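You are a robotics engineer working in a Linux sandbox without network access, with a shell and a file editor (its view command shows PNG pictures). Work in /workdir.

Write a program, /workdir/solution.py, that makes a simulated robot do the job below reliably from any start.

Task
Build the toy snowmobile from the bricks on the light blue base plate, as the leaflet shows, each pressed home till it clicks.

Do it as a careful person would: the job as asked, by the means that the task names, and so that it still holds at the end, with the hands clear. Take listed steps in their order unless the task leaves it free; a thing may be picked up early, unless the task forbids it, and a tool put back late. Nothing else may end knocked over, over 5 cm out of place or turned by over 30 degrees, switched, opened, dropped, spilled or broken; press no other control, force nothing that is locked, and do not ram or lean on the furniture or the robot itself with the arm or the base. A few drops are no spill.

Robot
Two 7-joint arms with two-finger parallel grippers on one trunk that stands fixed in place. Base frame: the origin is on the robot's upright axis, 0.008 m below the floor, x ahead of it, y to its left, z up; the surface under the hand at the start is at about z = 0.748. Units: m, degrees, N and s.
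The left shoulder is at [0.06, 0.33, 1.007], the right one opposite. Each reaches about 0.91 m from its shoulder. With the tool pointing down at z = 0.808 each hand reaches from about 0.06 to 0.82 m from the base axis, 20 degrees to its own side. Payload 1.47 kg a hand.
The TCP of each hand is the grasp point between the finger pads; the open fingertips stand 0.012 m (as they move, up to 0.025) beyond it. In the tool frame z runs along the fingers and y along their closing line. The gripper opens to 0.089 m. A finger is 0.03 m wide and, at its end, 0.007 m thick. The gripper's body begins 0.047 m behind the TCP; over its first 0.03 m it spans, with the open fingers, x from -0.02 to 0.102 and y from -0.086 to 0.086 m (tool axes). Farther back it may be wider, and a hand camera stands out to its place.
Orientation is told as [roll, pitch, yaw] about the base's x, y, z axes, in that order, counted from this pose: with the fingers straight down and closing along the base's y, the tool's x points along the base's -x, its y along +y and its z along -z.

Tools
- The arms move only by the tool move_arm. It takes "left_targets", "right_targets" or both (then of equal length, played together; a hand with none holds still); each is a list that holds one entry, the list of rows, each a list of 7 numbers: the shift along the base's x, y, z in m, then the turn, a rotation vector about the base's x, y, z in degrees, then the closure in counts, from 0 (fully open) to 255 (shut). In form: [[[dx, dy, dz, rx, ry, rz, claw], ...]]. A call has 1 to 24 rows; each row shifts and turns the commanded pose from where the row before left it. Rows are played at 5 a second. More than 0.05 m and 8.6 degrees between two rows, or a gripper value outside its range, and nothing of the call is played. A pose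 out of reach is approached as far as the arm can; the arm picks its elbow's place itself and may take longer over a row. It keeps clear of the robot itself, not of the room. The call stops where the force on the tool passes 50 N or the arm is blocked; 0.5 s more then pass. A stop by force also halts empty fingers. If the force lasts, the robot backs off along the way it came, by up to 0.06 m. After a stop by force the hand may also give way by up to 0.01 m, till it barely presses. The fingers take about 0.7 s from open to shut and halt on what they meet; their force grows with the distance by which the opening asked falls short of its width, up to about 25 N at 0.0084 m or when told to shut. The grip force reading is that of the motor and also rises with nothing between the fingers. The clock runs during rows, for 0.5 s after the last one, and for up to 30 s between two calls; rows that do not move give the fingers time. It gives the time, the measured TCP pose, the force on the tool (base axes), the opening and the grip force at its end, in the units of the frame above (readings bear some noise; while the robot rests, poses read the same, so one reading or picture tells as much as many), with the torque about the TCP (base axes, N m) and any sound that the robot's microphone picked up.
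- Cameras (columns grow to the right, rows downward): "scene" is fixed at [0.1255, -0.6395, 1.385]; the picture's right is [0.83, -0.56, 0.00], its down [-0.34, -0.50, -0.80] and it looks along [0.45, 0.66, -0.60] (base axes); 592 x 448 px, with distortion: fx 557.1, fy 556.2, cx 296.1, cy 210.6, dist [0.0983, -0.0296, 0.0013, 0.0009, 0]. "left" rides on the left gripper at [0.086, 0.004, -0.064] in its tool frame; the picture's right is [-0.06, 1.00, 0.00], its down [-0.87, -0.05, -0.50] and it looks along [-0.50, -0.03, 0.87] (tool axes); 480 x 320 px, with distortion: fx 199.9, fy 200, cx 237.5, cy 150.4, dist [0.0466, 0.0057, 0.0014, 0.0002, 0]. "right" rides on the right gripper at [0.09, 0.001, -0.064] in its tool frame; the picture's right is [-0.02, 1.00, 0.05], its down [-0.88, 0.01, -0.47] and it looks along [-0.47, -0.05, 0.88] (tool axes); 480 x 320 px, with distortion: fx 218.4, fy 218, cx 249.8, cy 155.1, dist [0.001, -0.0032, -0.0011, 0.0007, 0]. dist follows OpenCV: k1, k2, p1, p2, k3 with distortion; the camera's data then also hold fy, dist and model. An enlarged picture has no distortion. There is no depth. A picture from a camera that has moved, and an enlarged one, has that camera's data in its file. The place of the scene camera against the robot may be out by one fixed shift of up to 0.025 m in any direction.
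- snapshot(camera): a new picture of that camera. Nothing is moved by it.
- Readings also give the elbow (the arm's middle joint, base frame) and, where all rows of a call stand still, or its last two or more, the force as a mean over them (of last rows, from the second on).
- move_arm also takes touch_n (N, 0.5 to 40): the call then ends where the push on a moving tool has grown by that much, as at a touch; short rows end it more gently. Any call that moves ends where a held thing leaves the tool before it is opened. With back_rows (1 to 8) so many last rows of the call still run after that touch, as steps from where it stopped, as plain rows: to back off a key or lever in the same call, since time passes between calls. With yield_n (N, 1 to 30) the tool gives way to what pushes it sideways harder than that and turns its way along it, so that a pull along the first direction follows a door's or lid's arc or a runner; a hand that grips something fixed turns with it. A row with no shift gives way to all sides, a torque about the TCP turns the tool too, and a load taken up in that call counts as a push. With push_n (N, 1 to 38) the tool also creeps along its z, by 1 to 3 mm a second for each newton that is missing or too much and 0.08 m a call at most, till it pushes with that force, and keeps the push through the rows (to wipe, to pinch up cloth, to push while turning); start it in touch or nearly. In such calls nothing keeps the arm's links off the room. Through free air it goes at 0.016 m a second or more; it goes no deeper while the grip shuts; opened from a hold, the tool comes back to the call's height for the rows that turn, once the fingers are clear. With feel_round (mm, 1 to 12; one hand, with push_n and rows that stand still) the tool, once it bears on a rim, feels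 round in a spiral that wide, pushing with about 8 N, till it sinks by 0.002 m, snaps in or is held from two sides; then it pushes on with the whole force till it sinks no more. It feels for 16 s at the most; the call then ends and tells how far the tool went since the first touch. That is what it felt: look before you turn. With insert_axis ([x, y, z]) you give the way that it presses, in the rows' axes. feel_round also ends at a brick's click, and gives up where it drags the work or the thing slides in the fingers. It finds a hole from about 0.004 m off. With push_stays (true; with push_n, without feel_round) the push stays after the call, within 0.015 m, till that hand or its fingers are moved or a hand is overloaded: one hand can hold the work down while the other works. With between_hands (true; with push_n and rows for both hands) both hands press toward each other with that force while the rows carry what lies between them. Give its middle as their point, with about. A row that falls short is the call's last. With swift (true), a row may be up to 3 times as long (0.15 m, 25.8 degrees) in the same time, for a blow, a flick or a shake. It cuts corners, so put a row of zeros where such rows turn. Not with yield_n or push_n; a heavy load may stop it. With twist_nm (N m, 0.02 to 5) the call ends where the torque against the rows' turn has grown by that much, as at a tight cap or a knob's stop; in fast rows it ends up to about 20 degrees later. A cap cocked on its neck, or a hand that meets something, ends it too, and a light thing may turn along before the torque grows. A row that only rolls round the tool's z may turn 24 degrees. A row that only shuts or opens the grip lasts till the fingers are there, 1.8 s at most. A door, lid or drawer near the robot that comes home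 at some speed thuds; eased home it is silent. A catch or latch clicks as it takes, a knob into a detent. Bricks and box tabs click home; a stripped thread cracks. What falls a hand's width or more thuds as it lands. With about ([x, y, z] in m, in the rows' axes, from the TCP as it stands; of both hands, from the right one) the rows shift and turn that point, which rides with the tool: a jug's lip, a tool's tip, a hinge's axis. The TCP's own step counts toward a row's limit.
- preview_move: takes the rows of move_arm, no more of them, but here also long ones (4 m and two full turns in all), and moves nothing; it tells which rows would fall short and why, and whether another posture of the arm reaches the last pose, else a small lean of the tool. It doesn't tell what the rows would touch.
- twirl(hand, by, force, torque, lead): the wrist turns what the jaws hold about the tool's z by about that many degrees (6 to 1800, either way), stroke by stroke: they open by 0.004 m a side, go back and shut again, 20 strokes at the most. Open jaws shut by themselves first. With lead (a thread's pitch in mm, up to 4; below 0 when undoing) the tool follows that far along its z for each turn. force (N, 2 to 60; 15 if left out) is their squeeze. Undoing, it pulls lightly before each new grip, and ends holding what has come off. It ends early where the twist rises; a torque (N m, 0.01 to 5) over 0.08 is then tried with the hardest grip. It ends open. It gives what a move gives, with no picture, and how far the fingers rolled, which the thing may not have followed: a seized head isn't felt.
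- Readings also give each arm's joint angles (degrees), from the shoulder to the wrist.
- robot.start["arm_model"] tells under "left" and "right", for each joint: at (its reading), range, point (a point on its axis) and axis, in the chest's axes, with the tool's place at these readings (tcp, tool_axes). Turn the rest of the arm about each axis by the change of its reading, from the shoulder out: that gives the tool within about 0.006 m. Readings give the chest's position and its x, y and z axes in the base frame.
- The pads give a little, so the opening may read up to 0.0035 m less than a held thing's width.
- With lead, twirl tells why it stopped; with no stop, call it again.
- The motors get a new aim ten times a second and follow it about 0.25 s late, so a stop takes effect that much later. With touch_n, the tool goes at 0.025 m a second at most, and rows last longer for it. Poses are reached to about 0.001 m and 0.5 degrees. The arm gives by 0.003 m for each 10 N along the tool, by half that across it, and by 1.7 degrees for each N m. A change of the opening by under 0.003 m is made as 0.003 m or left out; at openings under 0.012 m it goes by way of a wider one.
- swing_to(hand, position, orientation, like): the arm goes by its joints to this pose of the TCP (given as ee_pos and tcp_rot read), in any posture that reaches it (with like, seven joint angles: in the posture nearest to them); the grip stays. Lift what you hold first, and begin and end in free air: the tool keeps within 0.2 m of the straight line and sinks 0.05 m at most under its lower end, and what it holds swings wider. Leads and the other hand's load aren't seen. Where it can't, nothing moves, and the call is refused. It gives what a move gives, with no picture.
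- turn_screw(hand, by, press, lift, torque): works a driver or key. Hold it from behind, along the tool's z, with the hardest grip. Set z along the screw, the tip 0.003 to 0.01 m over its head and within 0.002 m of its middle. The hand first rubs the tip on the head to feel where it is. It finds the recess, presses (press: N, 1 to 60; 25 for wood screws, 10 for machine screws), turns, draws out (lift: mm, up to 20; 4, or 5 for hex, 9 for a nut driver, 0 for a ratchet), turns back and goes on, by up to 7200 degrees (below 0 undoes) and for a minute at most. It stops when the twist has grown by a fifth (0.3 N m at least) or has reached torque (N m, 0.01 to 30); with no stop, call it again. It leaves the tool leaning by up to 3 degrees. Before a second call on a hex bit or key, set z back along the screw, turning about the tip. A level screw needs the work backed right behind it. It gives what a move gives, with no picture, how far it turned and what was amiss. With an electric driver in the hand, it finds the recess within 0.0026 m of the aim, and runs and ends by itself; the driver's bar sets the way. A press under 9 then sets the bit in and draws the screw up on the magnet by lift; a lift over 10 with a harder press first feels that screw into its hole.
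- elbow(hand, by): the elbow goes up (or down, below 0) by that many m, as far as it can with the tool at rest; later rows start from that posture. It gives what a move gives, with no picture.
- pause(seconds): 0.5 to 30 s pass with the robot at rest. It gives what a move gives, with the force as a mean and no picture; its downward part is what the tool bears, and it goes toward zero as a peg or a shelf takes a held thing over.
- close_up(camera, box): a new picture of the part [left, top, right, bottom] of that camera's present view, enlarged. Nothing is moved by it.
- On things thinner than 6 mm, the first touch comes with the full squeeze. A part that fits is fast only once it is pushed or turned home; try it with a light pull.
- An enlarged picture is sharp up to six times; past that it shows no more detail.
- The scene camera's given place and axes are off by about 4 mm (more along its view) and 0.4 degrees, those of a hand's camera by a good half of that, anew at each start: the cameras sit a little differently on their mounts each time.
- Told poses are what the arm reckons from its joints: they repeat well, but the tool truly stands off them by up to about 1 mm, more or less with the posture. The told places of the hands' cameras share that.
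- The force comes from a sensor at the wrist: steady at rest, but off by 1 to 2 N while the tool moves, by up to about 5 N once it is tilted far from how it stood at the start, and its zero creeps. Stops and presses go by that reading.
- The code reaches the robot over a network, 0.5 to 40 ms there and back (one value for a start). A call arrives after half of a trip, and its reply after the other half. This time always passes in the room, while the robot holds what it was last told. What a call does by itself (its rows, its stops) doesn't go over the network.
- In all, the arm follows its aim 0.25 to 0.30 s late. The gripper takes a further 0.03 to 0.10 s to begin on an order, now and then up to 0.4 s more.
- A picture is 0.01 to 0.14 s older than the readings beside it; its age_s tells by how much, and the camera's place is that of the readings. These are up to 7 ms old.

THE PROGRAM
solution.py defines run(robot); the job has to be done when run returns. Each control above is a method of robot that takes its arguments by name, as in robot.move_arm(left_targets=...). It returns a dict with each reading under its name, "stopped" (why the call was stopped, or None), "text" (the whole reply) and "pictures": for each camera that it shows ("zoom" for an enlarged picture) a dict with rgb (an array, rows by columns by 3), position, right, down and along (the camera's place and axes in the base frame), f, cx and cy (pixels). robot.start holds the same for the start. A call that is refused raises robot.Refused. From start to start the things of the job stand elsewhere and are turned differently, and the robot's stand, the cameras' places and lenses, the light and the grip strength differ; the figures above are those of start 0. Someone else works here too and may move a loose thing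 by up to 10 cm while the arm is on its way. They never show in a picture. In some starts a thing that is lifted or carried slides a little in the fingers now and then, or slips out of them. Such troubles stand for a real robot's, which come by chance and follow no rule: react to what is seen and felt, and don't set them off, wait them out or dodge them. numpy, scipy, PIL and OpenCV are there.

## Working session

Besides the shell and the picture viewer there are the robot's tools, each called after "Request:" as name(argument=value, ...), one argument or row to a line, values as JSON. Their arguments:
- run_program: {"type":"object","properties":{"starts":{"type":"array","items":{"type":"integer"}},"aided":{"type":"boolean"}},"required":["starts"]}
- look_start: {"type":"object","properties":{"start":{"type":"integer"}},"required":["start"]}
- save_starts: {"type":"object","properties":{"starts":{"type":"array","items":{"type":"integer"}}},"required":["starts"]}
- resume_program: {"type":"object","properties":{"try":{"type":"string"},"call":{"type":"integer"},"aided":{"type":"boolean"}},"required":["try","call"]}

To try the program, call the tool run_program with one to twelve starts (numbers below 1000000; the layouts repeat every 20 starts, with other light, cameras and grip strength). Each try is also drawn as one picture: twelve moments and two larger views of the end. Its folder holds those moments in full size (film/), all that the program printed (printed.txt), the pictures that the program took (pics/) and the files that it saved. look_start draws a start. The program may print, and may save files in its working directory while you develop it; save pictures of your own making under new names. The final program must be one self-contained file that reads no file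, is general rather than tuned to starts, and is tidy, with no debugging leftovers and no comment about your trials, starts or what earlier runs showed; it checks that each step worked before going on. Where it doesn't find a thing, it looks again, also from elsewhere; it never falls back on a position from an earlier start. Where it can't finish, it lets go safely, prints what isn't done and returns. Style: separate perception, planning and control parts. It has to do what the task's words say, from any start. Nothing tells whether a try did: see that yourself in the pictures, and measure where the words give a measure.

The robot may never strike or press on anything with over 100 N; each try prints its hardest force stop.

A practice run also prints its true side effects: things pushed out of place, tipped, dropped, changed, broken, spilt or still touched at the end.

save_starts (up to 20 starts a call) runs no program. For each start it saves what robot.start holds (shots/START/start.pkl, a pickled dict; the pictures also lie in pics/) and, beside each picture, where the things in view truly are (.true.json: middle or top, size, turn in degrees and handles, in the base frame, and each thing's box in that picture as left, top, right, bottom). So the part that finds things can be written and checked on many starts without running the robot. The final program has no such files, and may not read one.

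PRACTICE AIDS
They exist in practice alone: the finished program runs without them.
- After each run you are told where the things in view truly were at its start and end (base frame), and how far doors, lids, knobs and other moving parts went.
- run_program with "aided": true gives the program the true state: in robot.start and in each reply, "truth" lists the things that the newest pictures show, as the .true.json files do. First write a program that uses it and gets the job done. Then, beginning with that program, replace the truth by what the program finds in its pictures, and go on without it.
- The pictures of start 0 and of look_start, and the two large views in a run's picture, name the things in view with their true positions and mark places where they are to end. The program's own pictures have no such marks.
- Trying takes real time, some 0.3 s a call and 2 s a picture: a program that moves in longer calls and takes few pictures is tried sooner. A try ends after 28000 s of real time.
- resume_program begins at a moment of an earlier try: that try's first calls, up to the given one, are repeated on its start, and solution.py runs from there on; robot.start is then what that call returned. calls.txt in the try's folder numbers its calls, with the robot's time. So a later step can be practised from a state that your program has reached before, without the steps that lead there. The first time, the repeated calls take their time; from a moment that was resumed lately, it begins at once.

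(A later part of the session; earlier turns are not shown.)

```bash
cd /workdir && grep -A15 CRASH runs/019_start20/log.txt | head -30; cat dev/trace.py; cat dev/mk.sh; cat dev/ed.py; wc -l src/*.py
```

```text
Stop CRASH Traceback (most recent call last):
  File "solution.py", line 1786, in run
    try: _run(robot)
         ~~~~^^^^^^^
  File "solution.py", line 1701, in run
    job.build()
    ~~~~~~~~~^^
  File "solution.py", line 1646, in build
    self.work_on(place)
    ~~~~~~~~~~~~^^^^^^^
  File "solution.py", line 1755, in g
    r=f(self,*a,**k)
  File "solution.py", line 1664, in work_on
    self.handling.seat(place)
    ~~~~~~~~~~~~~~~~~~^^^^^^^
  File "solution.py", line 1548, in seat

import time as _time
np.set_printoptions(suppress=True,linewidth=200,precision=4)
def fmt(p):
    return f"{np.round(p[:3,3]*1000,2)} {np.round(Rotation.from_matrix(p[:3,:3]).as_euler('xyz',degrees=True),2)}"
_play=Arm.play
def _tplay(self,poses,**o):
    ok=_play(self,poses,**o); r=self.reading; k=self.side
    extra=[l[:260] for l in r['text'].split('\n') if not l.startswith(('t:','left_','right_','chest','left joints','right joints','stops so far')) and 'as much as was asked' not in l]
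    d=self.pose[:3,3]-self.aim[:3,3]
    print(f"  [{self.robot._n-1}] {k[0]} {np.round(self.pose[:3,3]*1000,1)} {r[k+'_tcp_rot']} d{np.round(d*1000,1)} F{r[k+'_contact_force']} w{self.opening*1000:.1f} {o or ''} {'' if ok else 'STOP'} {extra or ''}".replace(', ',','))
    return ok
Arm.play=_tplay
def truth(r,name,k=0):
    t=[t for t in r['truth'] if t['name']==name][k]
    return pose_at(*t['centre'][:2],t['foot_top_z'][0],t['yaw'])
NAMES={BASE:'light blue base plate',SKI:'black one-by-four building plate',GREY_PLATE:'grey two-by-four building plate',TRACK:'black two-by-four brick',GREY_BRICK:'grey two-by-four brick',LONG_DECK:'red two-by-six building plate',SHORT_DECK:'red two-by-two building plate',SEAT:'black two-by-three brick',ENGINE:'red two-by-two brick',HOOD:'red two-by-three sloped brick',SCREEN:'white two-by-two sloped brick',RIDER:'green two-by-two brick',HELMET:'yellow two-by-two brick'}

import builtins as _b
_log=open('log.txt','w')
def print(*a): _b.print(*a,file=_log,flush=True)
import pickle as _pk
_t0=_time.time()
def _wrapf(name,show):
    f=globals()[name]
    def g(*a,**k):
        t=_time.process_time(); r=f(*a,**k); show(r,_time.process_time()-t,*a,**k); return r
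    globals()[name]=g
def _ff(f): return f"{fmt(f.pose)} s{f.support:.2f} o{f.outline:.2f} n{f.count}"
_n=[0]
def _dump(tag,view,**k):
    _n[0]+=1
    _pk.dump(dict(png=cv2.imencode('.png',view.rgb)[1],camera=view.camera,focal=view.focal,centre=view.centre,blockers=[(b.normals,b.offsets,b.corners) for b in view.blockers],**k),open(f'{tag}{_n[0]:03d}.pkl','wb')); return _n[0]
def _srec(r,t,view,middle,radius,kinds,levels,wood,tumbled):
    n=_dump('rec',view,middle=middle,radius=radius,kinds=[k.name for k in kinds],levels=levels,wood=wood,tumbled=tumbled)
    print(f'rec#{n}',np.round(middle[:2]*1000),round(radius*1000),r and (r[0].name,_ff(r[1])),f'{t:.1f}s')
_wrapf('recognise',_srec)
_wrapf('locate',lambda r,t,shape,view,guesses,reach,leeway,**k: print('loc#%d'%_dump('loc',view,parts=[(p.name,q) for p,q in shape.parts],guesses=guesses,reach=reach,leeway=leeway,pose=r.pose,k=k),len(shape.solids),_ff(r),f'{t:.1f}s'))
_wrapf('find_board',lambda r,t,*a: print('board',_ff(r),f'{t:.1f}s'))
def _scam(r,t,sights,mount,*a):
    print('camera',fmt(r[0]),'plate',fmt(r[1]),round(r[2]*1000,2))
    for h,s in sights: print('    ',fmt(h),'miss',fmt(inverse(r[1])@h@r[0]@mount@s))
_wrapf('fit_camera',_scam)
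def _wrapm(cls,name,before=None,after=None):
    f=getattr(cls,name)
    def g(self,*a,**k):
        if before: before(self,*a,**k)
        r=f(self,*a,**k)
        if after: after(r,self,*a,**k)
        return r
    setattr(cls,name,g)
_wrapm(Planner,'next_move',after=lambda m,s,p: print(f'===== {p.kind.name} {"RL"[m.limb.sense>0]} final={m.final} cost {m.grasp.cost:.1f} hold {fmt(m.grasp.hold)} from {fmt(m.brick.pose)} to {fmt(m.goal)} T{_time.time()-_t0:.0f}'))
_wrapm(Lookout,'measure_on_seat',after=lambda r,*a: print('   off',fmt(r)))
_wrapm(Handling,'land',after=lambda r,s,seat,a: print('   off',fmt(inverse(seat)@s.carried),r))
_wrapm(Arm,'press',after=lambda r,s,f,*a: print('PRESS','grip' if f is Handling.FORCES_IN_GRIP else 'top',r))
_wrapm(Lookout,'feel_height',after=lambda r,s,a: print('table',s.world.table,fmt(a.correction)))
_wrapm(Lookout,'look_round',after=lambda r,s: print('missing',[k.name for k in s.world.missing()],'clutter',[np.round(np.r_[c.corners.mean(0)[:2],np.ptp(c.corners[:,0])]*1000).tolist() for c in s.world.clutter]))
_wrapm(Job,'draw_plate',before=lambda s,sh: print('DRAW',sh))
_KN={k.name:k for k in [BASE]+[p.kind for p in LEAFLET]}
def _save(job,*a):
    w=job.world; r=job.crew.arms[0].robot
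    if not hasattr(job,'_saved'): job._saved=1; _pk.dump(dict(r.start),open('start.pkl','wb'))
    n=r._n-1+getattr(r,'_off',0)
    _pk.dump(dict(w=(w.table,w.rim,w.plate,w.board,[LEAFLET.index(p) for p in w.built],[(b.kind.name,b.pose) for b in w.loose],[(c.normals,c.offsets,c.corners) for c in w.clutter]),
        arms=[dict(aim=a.aim,yaw=a.yaw,claw=a.claw,correction=a.correction,reading={k:v for k,v in a.reading.items() if k!='pictures'}) for a in job.crew.arms]),open(f'state{n}.pkl','wb'))
    print('state',n)
_wrapm(Job,'work_on',before=_save)
def resumed(robot,folder,n):
    import glob
    folder=glob.glob(f'/workdir/runs/{folder}')[0]
    robot.start=_pk.load(open(folder+'/start.pkl','rb')); d=_pk.load(open(f'{folder}/state{n}.pkl','rb'))
    job=Job(robot); w=job.world
    w.table,w.rim,w.plate,w.board,b,l,c=d['w']; w.built=[LEAFLET[i] for i in b]; w.loose=[Brick(_KN[k],p) for k,p in l]; w.clutter=[Solid(*x) for x in c]
    for a,s in zip(job.crew.arms,d['arms']): vars(a).update(s)
    return job
_wrapf('locate_plate',lambda r,t,shape,view,guesses,leeway: print('   plate',_ff(r),f'moved {apart(r.pose,guesses[0])[0]*1000:.1f}'))
_run=run
def run(robot):
    try: _run(robot)
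    except Exception:
        import traceback; print('Stop CRASH',traceback.format_exc()[-900:]); raise SystemExit(1)
#!/bin/bash
# builds a development solution.py: sources + named dev files + stdin
cd /workdir; cat src/[a-y]_*.py "$@" - > solution.py; python3 -m py_compile solution.py
G='src/a_geometry.py'; F='src/b_fit.py'; S='src/c_scene.py'; P='src/g_plan.py'; C='src/m_control.py'; N='src/n_look.py'; W='src/p_work.py'
def sub(f,a,b,n=1):
    s=open(f).read(); assert s.count(a)>=1,(f,a); open(f,'w').write(s.replace(a,b) if n==0 else s.replace(a,b,n))
def between(f,a,b,new):
    s=open(f).read(); i=s.index(a); j=s.index(b,i+1) if b else len(s); open(f,'w').write(s[:i]+new+s[j:])
  300 src/a_geometry.py
  313 src/b_fit.py
  198 src/c_scene.py
  329 src/g_plan.py
  130 src/m_control.py
  203 src/n_look.py
  234 src/p_work.py
 1707 total
```

```bash
cd /workdir && cat src/a_geometry.py src/p_work.py
```

```text
"""Builds the leaflet's toy snowmobile on the light blue base plate.

Parts of this file: geometry and the model, perception, planning, control, and the job that ties them together.
Lengths are in metres, angles in degrees, poses are 4 x 4 matrices in the robot's base frame.
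"""
from collections import Counter
from dataclasses import dataclass, field, replace
from functools import cached_property, lru_cache
from itertools import islice, product

import cv2
import numpy as np
from scipy.optimize import least_squares, linear_sum_assignment
from scipy.spatial.transform import Rotation

# ---------------------------------------------------------------------------------------------------------------
# Geometry
# ---------------------------------------------------------------------------------------------------------------

MM = 0.001
UP = np.array([0.0, 0.0, 1.0])


def pose_at(x=0.0, y=0.0, z=0.0, yaw=0.0):
    c, s = np.cos(np.radians(yaw)), np.sin(np.radians(yaw))
    return np.array([[c, -s, 0, x], [s, c, 0, y], [0, 0, 1, z], [0, 0, 0, 1.0]])


def pose_from(rotation, position):
    pose = np.eye(4)
    pose[:3, :3], pose[:3, 3] = rotation, position
    return pose


def pose_from_twist(twist):
    """The pose for a shift and a rotation vector in radians."""
    return pose_from(cv2.Rodrigues(np.asarray(twist[3:], float))[0], twist[:3])


def twist_of(pose):
    return np.r_[pose[:3, 3], Rotation.from_matrix(pose[:3, :3]).as_rotvec()]


def inverse(pose):
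    return pose_from(pose[:3, :3].T, -pose[:3, :3].T @ pose[:3, 3])


def carry(pose, points):
    return np.asarray(points, float) @ pose[:3, :3].T + pose[:3, 3]


def shifted(pose, shift):
    return pose_from(pose[:3, :3], pose[:3, 3] + shift)


def nudged(pose, twist):
    """The pose shifted, and turned about its own origin, by a twist along the axes of the base frame."""
    return pose_from(pose_from_twist(twist)[:3, :3] @ pose[:3, :3], pose[:3, 3] + twist[:3])


def nudge_to(goal, pose):
    """The twist by which a pose has to be nudged to become the goal."""
    return np.r_[goal[:3, 3] - pose[:3, 3], twist_of(goal @ inverse(pose))[3:]]


def leaning(angle):
    """A turn about y; a hand that leans by more than zero lifts its camera."""
    return pose_from_twist([0, 0, 0, 0, np.radians(angle), 0])


def apart(first, second):
    """The distance and the angle between two poses."""
    return (float(np.linalg.norm(first[:3, 3] - second[:3, 3])),
            float(np.degrees(np.linalg.norm(twist_of(first @ inverse(second))[3:]))))


def yaw_of(pose):
    return float(np.degrees(np.arctan2(pose[1, 0] - pose[0, 1], pose[0, 0] + pose[1, 1])))


def levelled(pose):
    return pose_at(*pose[:3, 3], yaw_of(pose))


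def tilt_of(pose):
    return float(np.degrees(np.arccos(np.clip(pose[2, 2], -1, 1))))


def wrap(angle, period=360.0):
    return (angle + period / 2) % period - period / 2


def unit(vectors):
    return vectors / np.maximum(np.linalg.norm(vectors, axis=-1, keepdims=True), 1e-12)


@dataclass
class Solid:
    """A convex body: all points p with normals @ p <= offsets."""
    normals: np.ndarray
    offsets: np.ndarray
    corners: np.ndarray

    @staticmethod
    def prism(profile, width):
        """The body with this side, given as x and z anticlockwise, and this width along y."""
        along = unit(np.roll(profile, -1, axis=0) - np.asarray(profile, float))
        normals = np.vstack([np.c_[along[:, 1], np.zeros(len(along)), -along[:, 0]], [0, 1, 0], [0, -1, 0]])
        corners = np.array([[x, side * width / 2, z] for side in (1, -1) for x, z in profile])
        return Solid(normals, (corners @ normals.T).max(axis=0), corners)

    @staticmethod
    def box(low, high):
        side = [(low[0], low[2]), (high[0], low[2]), (high[0], high[2]), (low[0], high[2])]
        return Solid.prism(side, high[1] - low[1]).placed(pose_at(y=(low[1] + high[1]) / 2))

    def placed(self, pose):
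        normals = self.normals @ pose[:3, :3].T
        return Solid(normals, self.offsets + normals @ pose[:3, 3], carry(pose, self.corners))

    def grown(self, margin):
        return Solid(self.normals, self.offsets + margin, self.corners)

    def skin(self, spacing):
        """Points all over the box that bounds the body."""
        low, high = self.corners.min(axis=0), self.corners.max(axis=0)
        lines = [np.linspace(a, b, int(np.ceil((b - a) / spacing)) + 1) for a, b in zip(low, high)]
        points = np.stack(np.meshgrid(*lines), axis=-1).reshape(-1, 3)
        return points[(np.isclose(points, low) | np.isclose(points, high)).any(axis=1)]

    def gap(self, points):
        """How far each point is outside at least; below zero it is inside."""
        return (points @ self.normals.T - self.offsets).max(axis=-1)

    def hides(self, points, eye, grown=0.0):
        """Tells for each point whether the line of sight from the eye to it passes through the body."""
        room = self.offsets + grown - points @ self.normals.T
        rate = (eye - points) @ self.normals.T
        rate = np.where(np.abs(rate) < 1e-12, 1e-12, rate)
        cut = room / rate
        return np.where(rate < 0, cut, 0).max(axis=1).clip(0) < np.where(rate > 0, cut, 1).min(axis=1).clip(None, 1)


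# ---------------------------------------------------------------------------------------------------------------
# The bricks and the leaflet's model
# ---------------------------------------------------------------------------------------------------------------

PITCH = 16 * MM
LAYER = 6.4 * MM
PLAY = 0.2 * MM
STUD_HEIGHT = 4.2 * MM
STUD_RADIUS = 4.65 * MM
STUD_BORE = 2.9 * MM
SLOPE_LIP = 6.6 * MM


@dataclass(frozen=True)
class Kind:
    """A kind of brick. Its frame is in the middle of its underside; a slope falls toward its +x."""
    name: str
    colour: str
    length: int
    width: int
    layers: int
    sloped: bool = False

    @cached_property
    def size(self):
        return np.array([self.length * PITCH - 2 * PLAY, self.width * PITCH - 2 * PLAY, self.layers * LAYER])

    @property
    def period(self):
        """The smallest turn that leaves it looking the same."""
        return 360 if self.sloped else 90 if self.length == self.width else 180

    @cached_property
    def profile(self):
        """The corners of its side, as x and z, anticlockwise."""
        x, z = self.size[0] / 2, self.size[2]
        front = [(x, SLOPE_LIP), (PITCH - PLAY - x, z)] if self.sloped else [(x, z)]
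        return np.array([(-x, 0), (x, 0), *front, (-x, z)])

    @cached_property
    def studs(self):
        """The middles of the studs' tops."""
        return np.array([[(i + 0.5 - self.length / 2) * PITCH, (j + 0.5 - self.width / 2) * PITCH,
                          self.size[2] + STUD_HEIGHT]
                         for i in range(1 if self.sloped else self.length) for j in range(self.width)])

    @cached_property
    def solid(self):
        return Solid.prism(self.profile, self.size[1])

    @cached_property
    def hull(self):
        """Its body together with the room that its studs take."""
        (back, _, top), (front, _, _) = self.studs[0], self.studs[-1]
        return Solid.prism([*self.profile[:3], (front + STUD_RADIUS, top), (back - STUD_RADIUS, top), self.profile[-1]],
                           self.size[1])

    @cached_property
    def skin(self):
        return self.hull.skin(8 * MM)

    @cached_property
    def middle(self):
        """About where its weight acts."""
        return np.array([-0.1 * self.size[0] * self.sloped, 0, self.size[2] / 2 + 1.7 * MM])

    def astray(self, off):
        """How far its worst hole is beside its stud when it has this pose in the frame of its seat."""
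        holes = np.array([(x, y, 0) for x in (1, -1) for y in (1, -1)]) * (self.size - PITCH) / 2
        return np.linalg.norm((carry(off, holes) - holes)[:, :2], axis=1).max()

    def resting(self, turn):
        """The pose in which it is turned like this and just touches the level zero, its middle over the origin."""
        x, y, _ = turn @ self.middle
        return pose_from(turn, [-x, -y, -(self.hull.corners @ turn[2]).min()])

    @cached_property
    def rests(self):
        """The different ways in which it can lie on a table, upright first."""
        downs = [-UP, self.hull.normals[2] if self.sloped else UP, [0, 1, 0]]
        downs += [[-1, 0, 0]] * (self.period > 90 and self.layers > 1)
        return [self.resting(Rotation.align_vectors([-UP], [down])[0].as_matrix()) for down in downs]


BASE = Kind("light blue base plate", "blue", 10, 6, 1)
SKI = Kind("black 1x4 plate", "black", 4, 1, 1)
GREY_PLATE = Kind("grey 2x4 plate", "grey", 4, 2, 1)
GREY_BRICK = Kind("grey 2x4 brick", "grey", 4, 2, 3)
TRACK = Kind("black 2x4 brick", "black", 4, 2, 3)
SHORT_DECK = Kind("red 2x2 plate", "red", 2, 2, 1)
LONG_DECK = Kind("red 2x6 plate", "red", 6, 2, 1)
HOOD = Kind("red 2x3 slope", "red", 3, 2, 3, sloped=True)
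ENGINE = Kind("red 2x2 brick", "red", 2, 2, 3)
SEAT = Kind("black 2x3 brick", "black", 3, 2, 3)
RIDER = Kind("green 2x2 brick", "green", 2, 2, 3)
SCREEN = Kind("white 2x2 slope", "white", 2, 2, 3, sloped=True)
HELMET = Kind("yellow 2x2 brick", "yellow", 2, 2, 3)


@dataclass(frozen=True)
class Place:
    """Where the leaflet puts a brick: its middle in studs from the base plate's corner, and its layer above it."""
    step: int
    kind: Kind
    column: float
    row: float
    layer: int
    turn: float = 0.0

    @cached_property
    def pose(self):
        return pose_at((self.column - BASE.length / 2) * PITCH, (self.row - BASE.width / 2) * PITCH,
                       (self.layer + 1) * LAYER, self.turn)


LEAFLET = (
    Place(2, SKI, 8, 1.5, 0), Place(2, SKI, 8, 4.5, 0),
    Place(3, GREY_PLATE, 3, 3, 0),
    Place(4, GREY_BRICK, 7, 3, 1, turn=90), Place(4, TRACK, 3, 3, 1),
    Place(5, SHORT_DECK, 2, 3, 4), Place(5, LONG_DECK, 6, 3, 4),
    Place(6, HOOD, 7.5, 3, 5), Place(6, ENGINE, 5, 3, 5), Place(6, SEAT, 2.5, 3, 5),
    Place(7, RIDER, 3, 3, 8), Place(7, SCREEN, 6, 3, 8),
    Place(8, HELMET, 3, 3, 11),
)



# ---------------------------------------------------------------------------------------------------------------
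# The hand. Its frame is at the TCP, with z up and the camera toward -x when it points down; it closes along y.
# ---------------------------------------------------------------------------------------------------------------

WIDEST = 88.7 * MM
FINGER_WIDTH = 30 * MM


def tip_depth(opening):
    """How far the fingertips stand beyond the TCP; they swing on links as they close."""
    openings, depths = [0, 16, 26, 37, 47, 61, 75, 89], [24.1, 24.9, 24.8, 24.2, 23.0, 20.5, 16.9, 12.0]
    return np.interp(opening / MM, openings, depths) * MM


def finger_solids(opening):
    tip, solids = -tip_depth(opening), []
    for half, thick, low, high in MM * np.array([(15, 7, 0, 12), (15, 13, 12, 38), (13, 25, 36, 55), (8, 45, 50, 70)]):
        finger = Solid.box([-half, opening / 2, tip + low], [half, opening / 2 + thick, tip + high])
        solids += [finger, finger.placed(pose_at(yaw=180))]
    return solids


@lru_cache(maxsize=None)
def hand_points(opening, eye):
    """Points on the fingers, the palm, the wrist and the housing of the camera at eye."""
    boxes = MM * np.array([[(-27, -58, 45), (27, 58, 100)], [(-45, -53, 100), (37, 53, 155)],
                           [(30, -20, 82), (57, 20, 120)], [(-40, -40, 155), (40, 40, 300)]])
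    camera = Solid.box(np.add(eye, MM * np.array([-22, -15, -7])), np.add(eye, MM * np.array([13, 15, 32])))
    return np.vstack([solid.skin(8 * MM) for solid in finger_solids(opening)] + [camera.skin(12 * MM)]
                     + [Solid.box(*box).skin(25 * MM) for box in boxes])


# ---------------------------------------------------------------------------------------------------------------
# Control: taking, putting down and pressing home
# ---------------------------------------------------------------------------------------------------------------

class Handling:
    """One move of a brick, from taking it to letting it go. hold is its pose in the hand while it is held."""
    FORCES_IN_GRIP = (10, 16, 21, 25, 29)
    FORCES_ON_TOP = (12, 20, 27, 34, 40, 45)
    OVER_STUDS, IN_HOLES = STUD_HEIGHT + 1.3 * MM, STUD_HEIGHT - 0.8 * MM
    SEARCH = MM * np.array([(0, 0), (0, 0), (0.5, 0), (-0.5, 0), (0, 0.5), (0, -0.5), (1, 0), (-1, 0)])

    def __init__(self, crew, lookout, planner, move):
        self.crew, self.lookout, self.planner, self.move = crew, lookout, planner, move
        self.world, self.arm, self.kind, self.hold = crew.world, crew.arm_of(move.limb), move.brick.kind, None

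    @property
    def gripping(self):
        return -4 * MM < self.arm.opening - self.move.grasp.width < 1.5 * MM

    @property
    def carried(self):
        return self.arm.pose @ self.hold

    def hand_for(self, pose, height=0.0):
        return shifted(pose, height * UP) @ inverse(self.hold)

    def take(self):
        brick, grasp = self.move.brick, self.move.grasp
        self.crew.travel(self.arm, shifted(brick.pose @ inverse(grasp.hold), HOVER * UP), grasp.opening)
        self.lookout.measure_brick(self.arm, brick)
        self.pinch(brick.pose)
        self.world.loose.remove(brick)

    def pinch(self, pose):
        """From above, goes down round the brick, which lies in this pose, and shuts the fingers on it."""
        arm, grasp = self.arm, self.move.grasp
        hand = pose @ inverse(grasp.hold)
        arm.go(shifted(hand, (HOVER - 5 * MM) * UP), opening=grasp.opening, rest=0)
        if arm.feel(hand, 4, 4 * MM) and apart(arm.pose, hand)[0] > 2 * MM:
            raise Trouble(f"the fingers met something on their way down to the {self.kind.name}")
        if grasp.shallow and arm.pose[2, 3] > hand[2, 3] + 0.6 * MM:
            arm.go(shifted(hand, -0.6 * MM * UP), rest=0)
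        arm.grip(0)
        if not self.gripping:
            raise Trouble(f"the fingers did not get hold of the {self.kind.name}")
        self.hold = grasp.hold

    def carry_over(self, pose, height):
        self.crew.travel(self.arm, self.hand_for(pose, height), load=carry(self.hold, self.kind.skin))
        if not self.gripping:
            raise Trouble(f"the {self.kind.name} slipped out of the hand")

    def release(self):
        self.arm.grip(self.move.grasp.width + Planner.RELEASE)
        self.hold = None

    def put_down(self, goal):
        self.carry_over(goal, 15 * MM)
        self.hold = self.lookout.measure_hold(self.arm, self.kind, self.hold)
        self.arm.go(self.hand_for(goal, 6 * MM), stride=10 * MM, rest=0)
        self.arm.feel(self.hand_for(goal, -4 * MM))
        self.release()
        self.world.loose.append(Brick(self.kind, goal))
        self.arm.rise(HOVER)

    def seat(self, place):
        """Sets the brick on its studs and presses it home; if it will not go, takes it again and aims a little aside."""
        arm, world = self.arm, self.world
        turned = inverse(world.plate @ place.pose) @ self.move.goal
        self.carry_over(self.move.goal, HOVER)
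        for along, across in self.SEARCH:
            arm.clicked = False
            self.set_on(place, pose_at(along, across) @ turned)
            arm.press(self.FORCES_IN_GRIP)
            self.release()
            arm.rise(HOVER)
            off = self.see_home(place)
            if place in world.built:
                return
            if np.hypot(*off[:2, 3]) > 5 * MM or abs(yaw_of(off)) > 8:
                raise Trouble(f"the {self.kind.name} has come off its studs")
            self.pinch(levelled(world.plate @ place.pose @ off @ turned))
            arm.rise(3 * MM)
        raise Trouble(f"the {self.kind.name} does not find its studs")

    def set_on(self, place, offset):
        """Looks at the brick and the model, and lowers the brick till it rests on the studs of its seat."""
        arm, world = self.arm, self.world
        for _ in range(3):
            self.hold = self.lookout.measure_hold(arm, self.kind, self.hold)
            if not self.lookout.measure_plate(arm, blockers=[self.kind.hull.placed(self.carried).grown(MM)]):
                raise Trouble("the base plate is not where it was")
            seat = world.plate @ place.pose @ offset
            if not arm.limb.fits(self.hand_for(seat, STUD_HEIGHT), self.move.grasp.width, self.planner.obstacles(), -MM):
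                raise Trouble(f"the {self.kind.name} cannot be set on in this grip")
            beside = shifted(seat, 1.5 * MM * world.plate[:3, :3] @ self.planner.away_from_neighbours(place))
            arm.go(self.hand_for(beside, self.height_over(seat)), rest=0)
            if not arm.feel(self.hand_for(beside, self.OVER_STUDS), 4, 3 * MM):
                self.land(seat)
            if not self.gripping:
                raise Trouble(f"the {self.kind.name} slipped out of the hand")
            if self.height_over(seat) < self.OVER_STUDS:
                return
            arm.rise(8 * MM)
        raise Trouble(f"the {self.kind.name} does not get down to its studs")

    def height_over(self, seat):
        return self.carried[2, 3] - seat[2, 3]

    def land(self, seat):
        """From just over the studs, lines the brick up by the arm's readings and lowers it to a touch."""
        arm, over = self.arm, shifted(seat, self.OVER_STUDS * UP)
        for within in MM * np.array([0.35, 0.4, 0.5, np.inf]):
            for gain in (1, 0.7, 0.6, 0.6, 0.6):
                arm.go(self.hand_for(nudged(arm.aim @ self.hold, gain * nudge_to(over, self.carried))), rest=0)
                if self.kind.astray(inverse(seat) @ self.carried) < 0.27 * MM:
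                    break
            arm.feel(shifted(arm.aim, -10 * MM * UP), 2, 0.7 * MM)
            if self.kind.astray(inverse(seat) @ self.carried) < within or self.height_over(seat) < self.IN_HOLES:
                return
            arm.go(shifted(arm.aim, 1.5 * MM * UP), rest=0)

    def see_home(self, place):
        """Presses on the brick from above while that can bring it home; gives its pose as told from its seat."""
        for pressed in range(4):
            off = self.lookout.measure_on_seat(self.arm, place)
            if off[2, 3] < 2 * MM if self.arm.clicked else off[2, 3] < 0.7 * MM and pressed > 1:
                self.world.built.append(place)
                return off
            if off[2, 3] > 2.6 * MM and (pressed or self.kind.astray(off) > MM):
                return off
            if pressed < 3:
                self.press_on_top(place, off, pressed)
        raise Trouble(f"the {self.kind.name} does not go home")

    def press_on_top(self, place, off, pressed):
        """Presses with the shut fingertips on a brick: at first over the studs that bear it, then at its higher end."""
        arm, plate = self.arm, self.world.plate
        point = self.planner.pressing_point(place, np.sign(off[2, 0]) * (0, PITCH, -PITCH)[pressed])
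        hand = pose_at(*(carry(plate, point) + tip_depth(0) * UP), yaw_of(arm.aim))
        arm.grip(0)
        arm.go(shifted(hand, (STUD_HEIGHT + 3 * MM) * UP), stride=10 * MM, rest=0)
        if arm.feel(shifted(hand, -3 * MM * UP)):
            arm.press(self.FORCES_ON_TOP)
        arm.rise(20 * MM)
        arm.grip(50 * MM)


# ---------------------------------------------------------------------------------------------------------------
# The job
# ---------------------------------------------------------------------------------------------------------------

class Job:
    MOVES_PER_BRICK = 8

    def __init__(self, robot):
        self.world = World()
        self.crew = Crew(robot, self.world)
        self.lookout = Lookout(self.crew, self.world)
        self.planner = Planner(self.world, [arm.limb for arm in self.crew.arms])
        self.handling = None

    def survey(self):
        self.lookout.get_bearings()
        self.lookout.look_round()

    def build(self):
        for place in self.world.open_places():
            for _ in range(self.MOVES_PER_BRICK):
                try:
                    self.work_on(place)
                except Trouble as trouble:
                    print(f"Step {place.step}: {trouble}.")
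                    self.let_go()
                    self.lookout.look_round()
                if place in self.world.built:
                    break
            else:
                raise Trouble(f"the {place.kind.name} could not be put on")

    def work_on(self, place):
        self.world.plate, shift = self.planner.building_site()
        if shift.any():
            self.draw_plate(shift)
        move = self.planner.next_move(place)
        self.handling = Handling(self.crew, self.lookout, self.planner, move)
        self.handling.take()
        if move.final:
            self.handling.seat(place)
        else:
            self.handling.put_down(move.goal)

    def draw_plate(self, shift):
        """Slides the base plate over the table with the fingertips on its studs."""
        opening = 12 * MM
        limb, hand = self.planner.touch_on_plate(self.planner.limbs, opening)
        if limb is None:
            raise Trouble("the base plate is out of reach")
        arm = self.crew.arm_of(limb)
        self.crew.travel(arm, shifted(hand, 6 * MM * UP), opening)
        if arm.feel(shifted(hand, -3 * MM * UP)):
            bearing = shifted(arm.aim, -2 * MM * UP)
            arm.go(bearing, shifted(bearing, shift), stride=3 * MM)
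            self.world.plate = shifted(self.world.plate, shift)
        arm.rise(HOVER)
        arm.grip(50 * MM)
        if not self.lookout.measure_plate(arm):
            raise Trouble("the base plate did not follow the hand")

    def let_go(self):
        """Puts a brick that is still in the hand back where it was taken from, and lifts the hand."""
        handling, self.handling = self.handling, None
        if handling is None:
            return
        if handling.hold is not None and handling.gripping:
            handling.put_down(handling.move.brick.pose)
        else:
            handling.release()
            handling.arm.rise(HOVER)


def run(robot):
    job = Job(robot)
    try:
        job.survey()
        job.build()
    except (Trouble, robot.Refused) as trouble:
        print(f"Stopping: {trouble}.")
    for arm in job.crew.arms:
        job.crew.park(arm)
    for place in job.world.open_places():
        print(f"Not done: the {place.kind.name} of step {place.step}.")
```

```bash
cd /workdir && sed -i 's/lambda r,s,seat,a: print/lambda r,s,seat: print/' dev/trace.py && dev/mk.sh dev/trace.py </dev/null && sed -i 's/MOVES_PER_BRICK = 8/MOVES_PER_BRICK = 3/' solution.py && cat src/m_control.py src/n_look.py; cat dev/presses.py; cat dev/seg.sh
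```

```text
# ---------------------------------------------------------------------------------------------------------------
# Control: one arm with its gripper and its camera
# ---------------------------------------------------------------------------------------------------------------

def camera_pose(shot):
    left, _, right = np.linalg.svd(np.c_[shot["right"], shot["down"], shot["along"]])
    return pose_from(left @ right, shot["position"])


class Arm:
    """Keeps the commanded pose (aim), its yaw counted past full turns, and the newest readings of one arm."""
    JOINT_STIFFNESS = np.array([1140, 1140, 760, 760, 760, 610, 610])
    WRIST_GIVE = 0.33 * MM

    def __init__(self, robot, side):
        self.robot, self.side, self.reading = robot, side, robot.start
        self.aim, self.claw, self.clicked, self.halt = self.pose, 0, False, None
        shot = robot.start["pictures"][side]
        self.mount, self.correction = inverse(self.pose) @ camera_pose(shot), np.eye(4)
        self.limb = Limb(1 if side == "left" else -1,
                         np.add(robot.start["chest position"], robot.start["arm_model"][side]["point"][0]),
                         View(shot["rgb"], self.mount, shot["f"], np.array([shot["cx"], shot["cy"]])))
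        about = self.limb.easy_yaw(self.aim) + self.limb.sense * self.joints[-1]
        self.yaw = about + wrap(yaw_of(self.aim) - about)

    @property
    def pose(self):
        turn = Rotation.from_euler("xyz", self.reading[f"{self.side}_tcp_rot"], degrees=True)
        return pose_from(turn.as_matrix(), self.reading[f"{self.side}_ee_pos"])

    @property
    def joints(self):
        return self.reading[f"{self.side}_joint angles"]

    @property
    def opening(self):
        return self.reading[f"{self.side}_grip_width"]

    def play(self, poses, **options):
        """Plays poses as rows, in the tenths of a millimetre that the robot keeps; tells whether all of them ran."""
        rows, aims = [], [self.aim]
        for pose in poses:
            shift = np.round(pose[:3, 3] - aims[-1][:3, 3], 4)
            turn = np.round(np.degrees(twist_of(pose @ inverse(aims[-1]))[3:]), 1)
            rows.append([*map(float, shift), *map(float, turn), self.claw])
            aims.append(nudged(aims[-1], np.r_[shift, np.radians(turn)]))
        yaws = np.unwrap([self.yaw, *map(yaw_of, aims[1:])], period=360)
        self.reading = self.robot.move_arm(**{f"{self.side}_targets": [rows]}, **options)
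        self.clicked |= "click" in str(self.reading.get("heard"))
        self.halt = self.reading["stopped"] or ("out of reach" if "out of reach" in self.reading["text"] else None)
        stopped, here, reached = self.halt, self.pose, len(poses)
        if stopped:
            reached = np.argmin([np.dot(apart(aim, here), (1, MM)) for aim in aims])
        self.aim = aims[reached]
        if stopped and "row's line" in stopped:
            line = unit(aims[-1][:3, 3] - aims[0][:3, 3])
            self.aim = shifted(self.aim, line * (line @ (here - self.aim)[:3, 3]))
        elif stopped:
            self.aim = here
        self.yaw = yaws[reached] + wrap(yaw_of(self.aim) - yaws[reached])
        return not stopped

    def go(self, *goals, opening=None, stride=0.035, rest=2, **options):
        """Moves along straight lines through the goals and comes to rest; tells whether nothing stopped it."""
        if opening is not None:
            self.claw = int(np.clip(round(255 * (1 - opening / WIDEST)), 0, 255))
        poses = self.limb.way(self.aim, self.yaw, goals, stride)
        poses += poses[-1:] * rest
        return all(self.play(poses[first:first + 24], **options) for first in range(0, len(poses), 24))

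    def feel(self, goal, force=2.5, stride=MM):
        """Moves slowly along a straight line; tells whether it ended at a touch."""
        return not self.go(goal, stride=stride, rest=0, touch_n=force)

    def grip(self, opening):
        for _ in range(3):
            if self.go(self.aim, opening=opening, rest=0):
                return

    def rise(self, height):
        goal = shifted(self.aim, height * UP)
        return any(self.go(goal, stride=0.015) for _ in range(3))

    def give(self):
        """The shift and turn by which the hand yields to one newton from below, in its present posture."""
        model, link, joints = self.robot.start["arm_model"][self.side], np.eye(4), []
        for axis, point, start, now in zip(model["axis"], model["point"], model["at"], self.joints):
            joints.append((link[:3, :3] @ axis, carry(link, point)))
            turn = pose_from_twist(np.r_[point, np.radians(now - start) * np.array(axis)])
            link = link @ turn @ pose_at(*-np.array(point))
        tool = carry(link, model["tcp"])
        jacobian = np.array([np.r_[np.cross(axis, tool - point), axis] for axis, point in joints]).T
        return jacobian @ (jacobian[2] / self.JOINT_STIFFNESS) + np.r_[UP * self.WRIST_GIVE, 0, 0, 0]

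    def press(self, forces):
        """From a touch, pushes down with growing force till one step past a click, and eases off; tells if it clicked.

        The aim is set against the way the arm yields, so that the push does not drag the work sideways.
        """
        touch, give = self.pose, self.give()
        for force in forces:
            last = self.clicked
            if not self.go(nudged(touch, -force * give), stride=2 * MM, rest=0) or last:
                break
        self.go(pose_from(touch[:3, :3], self.pose[:3, 3]), stride=5 * MM, rest=0)
        return self.clicked

    def picture(self, box=None):
        """An undistorted picture of a box of the camera's view, or of all of it."""
        box = (0, 0, *self.limb.lens.rgb.shape[1::-1]) if box is None else box
        shot = self.robot.close_up(camera=self.side, box=[int(round(value)) for value in box])["pictures"]["zoom"]
        hand = camera_pose(shot) @ inverse(self.mount)
        return View(np.ascontiguousarray(shot["rgb"]), hand @ self.correction @ self.mount, shot["f"],
                    np.array([shot["cx"], shot["cy"]]), [solid.placed(hand) for solid in finger_solids(self.opening)])

    def hand_in(self, view):
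        """The hand's pose when it took this picture."""
        return view.camera @ inverse(self.correction @ self.mount)

    def look_at(self, points, margin=8 * MM):
        """A picture that is enlarged to show these points and a margin round them."""
        lens, local = self.limb.lens, carry(inverse(self.pose @ self.correction), points)
        size = np.array(lens.rgb.shape[1::-1], float)
        pixels = lens.project(local).clip(0, size)
        extent = np.ptp(pixels, axis=0) + 2 * margin * lens.pixels_per_metre(local.mean(axis=0))
        half = size / 2 * np.clip((extent / size).max(), 1 / 6, 1)
        middle = np.clip((pixels.min(axis=0) + pixels.max(axis=0)) / 2, half, size - half)
        return self.picture([*(middle - half), *(middle + half)])


# ---------------------------------------------------------------------------------------------------------------
# Control: moving the two arms about, and looking
# ---------------------------------------------------------------------------------------------------------------

class Crew:
    """Both arms; one works while the other waits at its own side."""
    PARK = (0.3, 0.45, 1.02)

    def __init__(self, robot, world):
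        self.world, self.arms = world, [Arm(robot, side) for side in ("left", "right")]

    def arm_of(self, limb):
        return next(arm for arm in self.arms if arm.limb is limb)

    def park(self, arm):
        goal = pose_at(self.PARK[0], self.PARK[1] * arm.limb.sense, self.PARK[2])
        if apart(arm.aim, goal)[0] > 0.01:
            wound = np.clip(arm.yaw - arm.limb.easy_yaw(arm.aim), -150, 150)
            self.move(arm, goal @ pose_at(yaw=arm.limb.easy_yaw(goal) + wound))

    def travel(self, arm, goal, opening=None, load=None):
        """Brings a hand to a pose in free air, after the other one has made room."""
        for other in self.arms:
            if other is not arm:
                self.park(other)
        self.move(arm, goal, opening, load)

    def move(self, arm, goal, opening=None, load=None):
        """Moves a hand over everything to a pose; load are points of what it holds, in its own frame."""
        points = arm.limb.points(max(arm.opening, opening or 0))
        points = np.vstack([points, arm.limb.points(min(arm.opening, opening or 1))] + ([] if load is None else [load]))
        goals = [goal]
        if self.world.board is not None:
            obstacles = Obstacles(self.world.solids() + self.world.clutter, self.world.table + 8 * MM)
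            routes = (arm.limb.route(arm.aim, arm.yaw, goal, points, obstacles, margin) for margin in (12 * MM, 0))
            goals = next(filter(None, routes), None)
        if goals is None:
            raise Trouble(f"there is no free way for the {arm.side} hand")
        if not arm.go(*goals, opening=opening):
            raise Trouble(f"the {arm.side} hand was stopped on its way: {arm.halt}")
        if apart(arm.pose, goal)[0] > 4 * MM:
            raise Trouble(f"the {arm.side} hand fell short of its goal")


class Lookout:
    """Points the hands' cameras and keeps the world up to date."""
    ROUGH_TABLE = 0.745
    STATIONS = [(0.38, 0.24), (0.6, 0.18), (0.5, 0.38), (0.68, 0.3), (0.3, 0.16)]
    STATION_HEIGHT = 1.07

    def __init__(self, crew, world):
        self.crew, self.world = crew, world

    def stations(self, count=None):
        """Brings the hands to one high place after another; gives each arm with its wide picture."""
        for x, y in self.STATIONS[:count]:
            for arm in sorted(self.crew.arms, key=lambda arm: arm.limb.sense * arm.aim[1, 3]):
                goal = pose_at(x, arm.limb.sense * y, self.STATION_HEIGHT)
                yaw = arm.limb.sense * max(0, arm.limb.sense * arm.limb.easy_yaw(goal) - 168)
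                self.crew.move(arm, goal @ pose_at(yaw=yaw), WIDEST)
                yield arm, arm.picture()

    def get_bearings(self):
        """Finds the base plate and by it the table's height, then the leaflet, and calibrates both cameras."""
        world, views, sights = self.world, [], {arm: [] for arm in self.crew.arms}
        for arm, view in self.stations():
            views.append(view)
            if self.find_plate(arm, Overview(view, world.table or self.ROUGH_TABLE), FREE, sights[arm]):
                world.table = world.plate[2, 3]
            if len(views) >= 4 and world.plate is not None:
                overviews = [Overview(view, world.table) for view in views]
                board = find_board(overviews)
                if board.support > 0.2:
                    break
        else:
            raise Trouble("the base plate or the leaflet is not to be seen")
        world.board = board.pose
        world.rim = cv2.convexHull(np.vstack([overview.rim for overview in overviews]).astype(np.float32))
        for arm in self.crew.arms:
            self.calibrate(arm, sights[arm])
            self.feel_height(arm)

    def find_plate(self, arm, overview, leeway=LEVEL, sights=None):
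        """Looks for the base plate all over a wide picture; tells whether it is there."""
        view = overview.view
        for guess in overview.plate_guesses():
            heights = overview.height + MM * np.array([0, -5, 5, -10, 10, -15, 15, -20] if leeway is FREE else [0])
            guesses = [pose_at(*view.on_level(view.project(guess[:3, 3]), height), yaw_of(guess) + flip + turn)
                       for height in heights for flip in (0, 180)[:1 + bool(self.world.built)] for turn in (-3, -1.5, 0, 1.5, 3)]
            if self.measure_plate(arm, guesses, view.blockers, leeway, sights):
                return True
        return False

    def measure_plate(self, arm, guesses=None, blockers=(), leeway=LEVEL, sights=None):
        """Finds the base plate with what is built on it, by default near its last pose; tells whether it is there."""
        world = self.world
        guesses = guesses or [levelled(world.plate) @ pose_at(yaw=turn) for turn in (0, -1.5, 1.5, -3, 3, -4.5, 4.5)]
        shape = model_shape(tuple(world.built))
        view = arm.look_at(carry(guesses[0], np.vstack([solid.corners for solid in shape.solids])))
        view.blockers += blockers
        fit = locate_plate(shape, view, guesses, leeway)
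        if fit.support < 0.5 or fit.outline < 0.45 or fit.count < 250:
            return False
        if sights is not None:
            sights.append((arm.hand_in(view), inverse(view.camera) @ fit.pose))
        flipped = world.plate is not None and not world.built and apart(fit.pose, world.plate)[1] > 90
        world.plate = fit.pose @ pose_at(yaw=180 * flipped)
        return True

    def calibrate(self, arm, sights):
        """Looks at the base plate from several sides, and so finds how the camera truly sits on the hand."""
        limb, world = arm.limb, self.world
        hands = sorted(limb.viewpoints(carry(world.plate, BASE.solid.corners), 0.11, Obstacles(world.solids())),
                       key=lambda hand: limb.sense * wrap(yaw_of(hand) - limb.easy_yaw(hand)))
        if len(hands) < 4:
            raise Trouble(f"the {arm.side} camera cannot get a view of the base plate")
        for part in (0.06, 0.33, 0.6, 0.86):
            self.crew.travel(arm, hands[int(part * len(hands))], WIDEST)
            if not self.measure_plate(arm, leeway=FREE, sights=sights):
                raise Trouble("the base plate is not where it was")
        arm.correction, world.plate, misfit = fit_camera(sights, arm.mount, world.plate, world.table)
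        if misfit > 4 * MM:
            raise Trouble("the base plate moved while it was measured")

    def feel_height(self, arm):
        """Touches the base plate's studs, as pictures cannot tell how high the camera sits on the hand."""
        world, opening = self.world, 12 * MM
        _, hand = Planner(world, [arm.limb]).touch_on_plate([arm.limb], opening)
        if hand is None:
            return
        self.crew.travel(arm, shifted(hand, 14 * MM * UP), opening)
        if not self.measure_plate(arm) or not arm.feel(shifted(hand, -8 * MM * UP)):
            raise Trouble("the base plate is not where it was")
        world.table = arm.pose[2, 3] - tip_depth(opening) - STUD_HEIGHT - LAYER
        arm.correction = pose_at(z=world.table - world.plate[2, 3]) @ arm.correction
        world.plate[2, 3] = world.table
        arm.rise(15 * MM)

    def look_round(self):
        """Goes from station to station till the base plate and all bricks that are still needed are found afresh."""
        world, plate_seen = self.world, False
        world.loose, overviews = [], []
        for count, (arm, view) in enumerate(self.stations()):
            overviews.append(Overview(view, world.table))
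            plate_seen = plate_seen or self.measure_plate(arm) or self.find_plate(arm, overviews[-1])
            self.study(arm, overviews[-1], False, 50 if count < 4 else 62)
            if plate_seen and not world.missing():
                break
        world.clutter = [Solid.box(middle - [radius, radius, 8 * MM], middle + [radius, radius, 30 * MM])
                         for overview in overviews for middle, radius in overview.spots(world.solids()) if radius < 0.11]

    def study(self, arm, overview, tumbled, steepest):
        """Takes a close look at each spot of a wide picture that nothing known accounts for."""
        world, passed = self.world, []
        while True:
            spots = [(middle, radius) for middle, radius in overview.spots(world.solids())
                     if radius < 0.11 and unit(overview.view.eye - middle)[2] > np.cos(np.radians(steepest))
                     and all(np.linalg.norm(middle - other) > 6 * MM for other in passed)]
            if not spots or not world.missing():
                return
            middle, radius = spots[0]
            passed.append(middle)
            view = arm.look_at(middle + radius * np.array([[1, 0, 0], [-1, 0, 0], [0, 1, 0], [0, -1, 0]]))
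            found = recognise(view, middle, radius, world.missing(), [world.table], overview.wood_tint, tumbled)
            if found:
                world.loose.append(Brick(found[0], found[1].pose))

    def measure_brick(self, arm, brick):
        """Takes the pose of a loose brick anew from close by."""
        view = arm.look_at(brick.hull.corners, 12 * MM)
        view.blockers += self.world.solids(brick)[1:]
        guesses = [nudged(brick.pose, np.r_[0, 0, 0, np.radians(turn) * UP]) for turn in (-4, 0, 4)]
        fit = locate(shape_of(brick.kind), view, guesses, 10 * MM, LEVEL, tries=2)
        if fit.support < 0.5 or fit.outline < 0.5:
            raise Trouble(f"the {brick.kind.name} is not where it was")
        brick.pose = fit.pose

    def measure_hold(self, arm, kind, hold):
        """The pose of a brick in the hand, where it may have slid or tipped since it had this hold."""
        view = arm.look_at(carry(arm.pose @ hold, kind.hull.corners))
        guesses = [nudged(hold, np.array([0, 0, slide * MM, 0, np.radians(tip), 0]))
                   for slide in (3, 0, -3, -6, -10) for tip in (-20, -12, -5, 0, 5, 12, 20)]
        fit = locate(shape_of(kind, MM), view.within(arm.hand_in(view)), guesses, 8 * MM, PINCHED, tries=4)
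        if fit.support < 0.4:
            raise Trouble(f"the {kind.name} does not sit in the hand as it did")
        return inverse(arm.pose) @ arm.hand_in(view) @ fit.pose

    def measure_on_seat(self, arm, place):
        """The pose, told from its seat, of a brick that has been left there."""
        world, kind = self.world, place.kind
        raised = [world.plate @ shifted(place.pose, height * UP) for height in (0, STUD_HEIGHT)]
        if not self.measure_plate(arm, blockers=[kind.hull.placed(pose).grown(MM) for pose in raised]):
            raise Trouble("the base plate is not where it was")
        seat = world.plate @ place.pose
        view = arm.look_at(carry(seat, kind.hull.corners))
        view.blockers += [brick.kind.solid.placed(brick.pose).grown(-0.5 * MM) for brick in world.model()]
        guesses = [seat @ pose_at(z=height, yaw=turn) for height in (0, STUD_HEIGHT) for turn in (-3, 0, 3)]
        fit = locate(shape_of(kind, MM), view, guesses, 6 * MM, NEARLY_LEVEL, tries=4)
        if fit.support < 0.4:
            raise Trouble(f"the {kind.name} is not on its seat")
        return inverse(seat) @ fit.pose
import re,sys,glob
for d in sorted(glob.glob(f'/workdir/runs/{sys.argv[1]}*')):
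    print('##',d.split('/')[-1]); out=''; seq=[]
    for l in open(d+'/log.txt'):
        m=re.match(r'  \[(\d+)\] (.) \[([^\]]*)\] \S+ d\[[^\]]*\] F\[([^\]]*)\] w(\S+) (.*)',l)
        if m:
            z=float(m[3].split()[2]); F=float(m[4].split(',')[2]); h=re.search(r"heard: ([^']*)",m[6])
            if 'touch_n' in m[6]:
                out+=''.join(f' ({n}:{h})' for n,_,_,h in seq if h); seq=[]
            seq.append((m[1],z,F,(h[1].replace('click','C').replace(',','') if h else '')+('!' if 'left the tool' in m[6] else '')))
        elif l.startswith('PRESS'):
            out+=f" {l.split()[1]}@{seq[0][0]}{seq[0][3]}["+' '.join(f'{F:.0f}:{seq[0][1]-z:.1f}{h}' for n,z,F,h in seq[1:])+']'; seq=[]
        elif l.startswith('====='):
            out+=''.join(f' ({n}:{h})' for n,_,_,h in seq if h); seq=[]
            out+='\n'+re.sub(r' final.*','',l[6:]).strip()+':'
        elif l.startswith('   off'):
            v=[float(x) for x in re.findall(r'-?\d+\.\d*',l)]; out+=f' <{v[0]:.1f} {v[1]:.1f} {v[2]:.1f}|{v[5]:.1f}>'
        elif l.startswith(('Step','Stop','OFFS','DRAW')): out+=' '+l.strip()
    print(out)
#!/bin/bash
# seg.sh RUN first last
awk -v a=$2 -v b=$3 '/^  \[[0-9]+\]/{n=substr($1,2)+0} n>=a&&n<=b' $(ls -d /workdir/runs/${1}*|tail -1)/log.txt | grep -v "${4:-zzzz}" | sed 's/ \[[-0-9.]*,[-0-9.]*,[-0-9.]*\] d/ d/; s/  */ /g; s/; the commanded pose.*//' | cut -c1-170
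```

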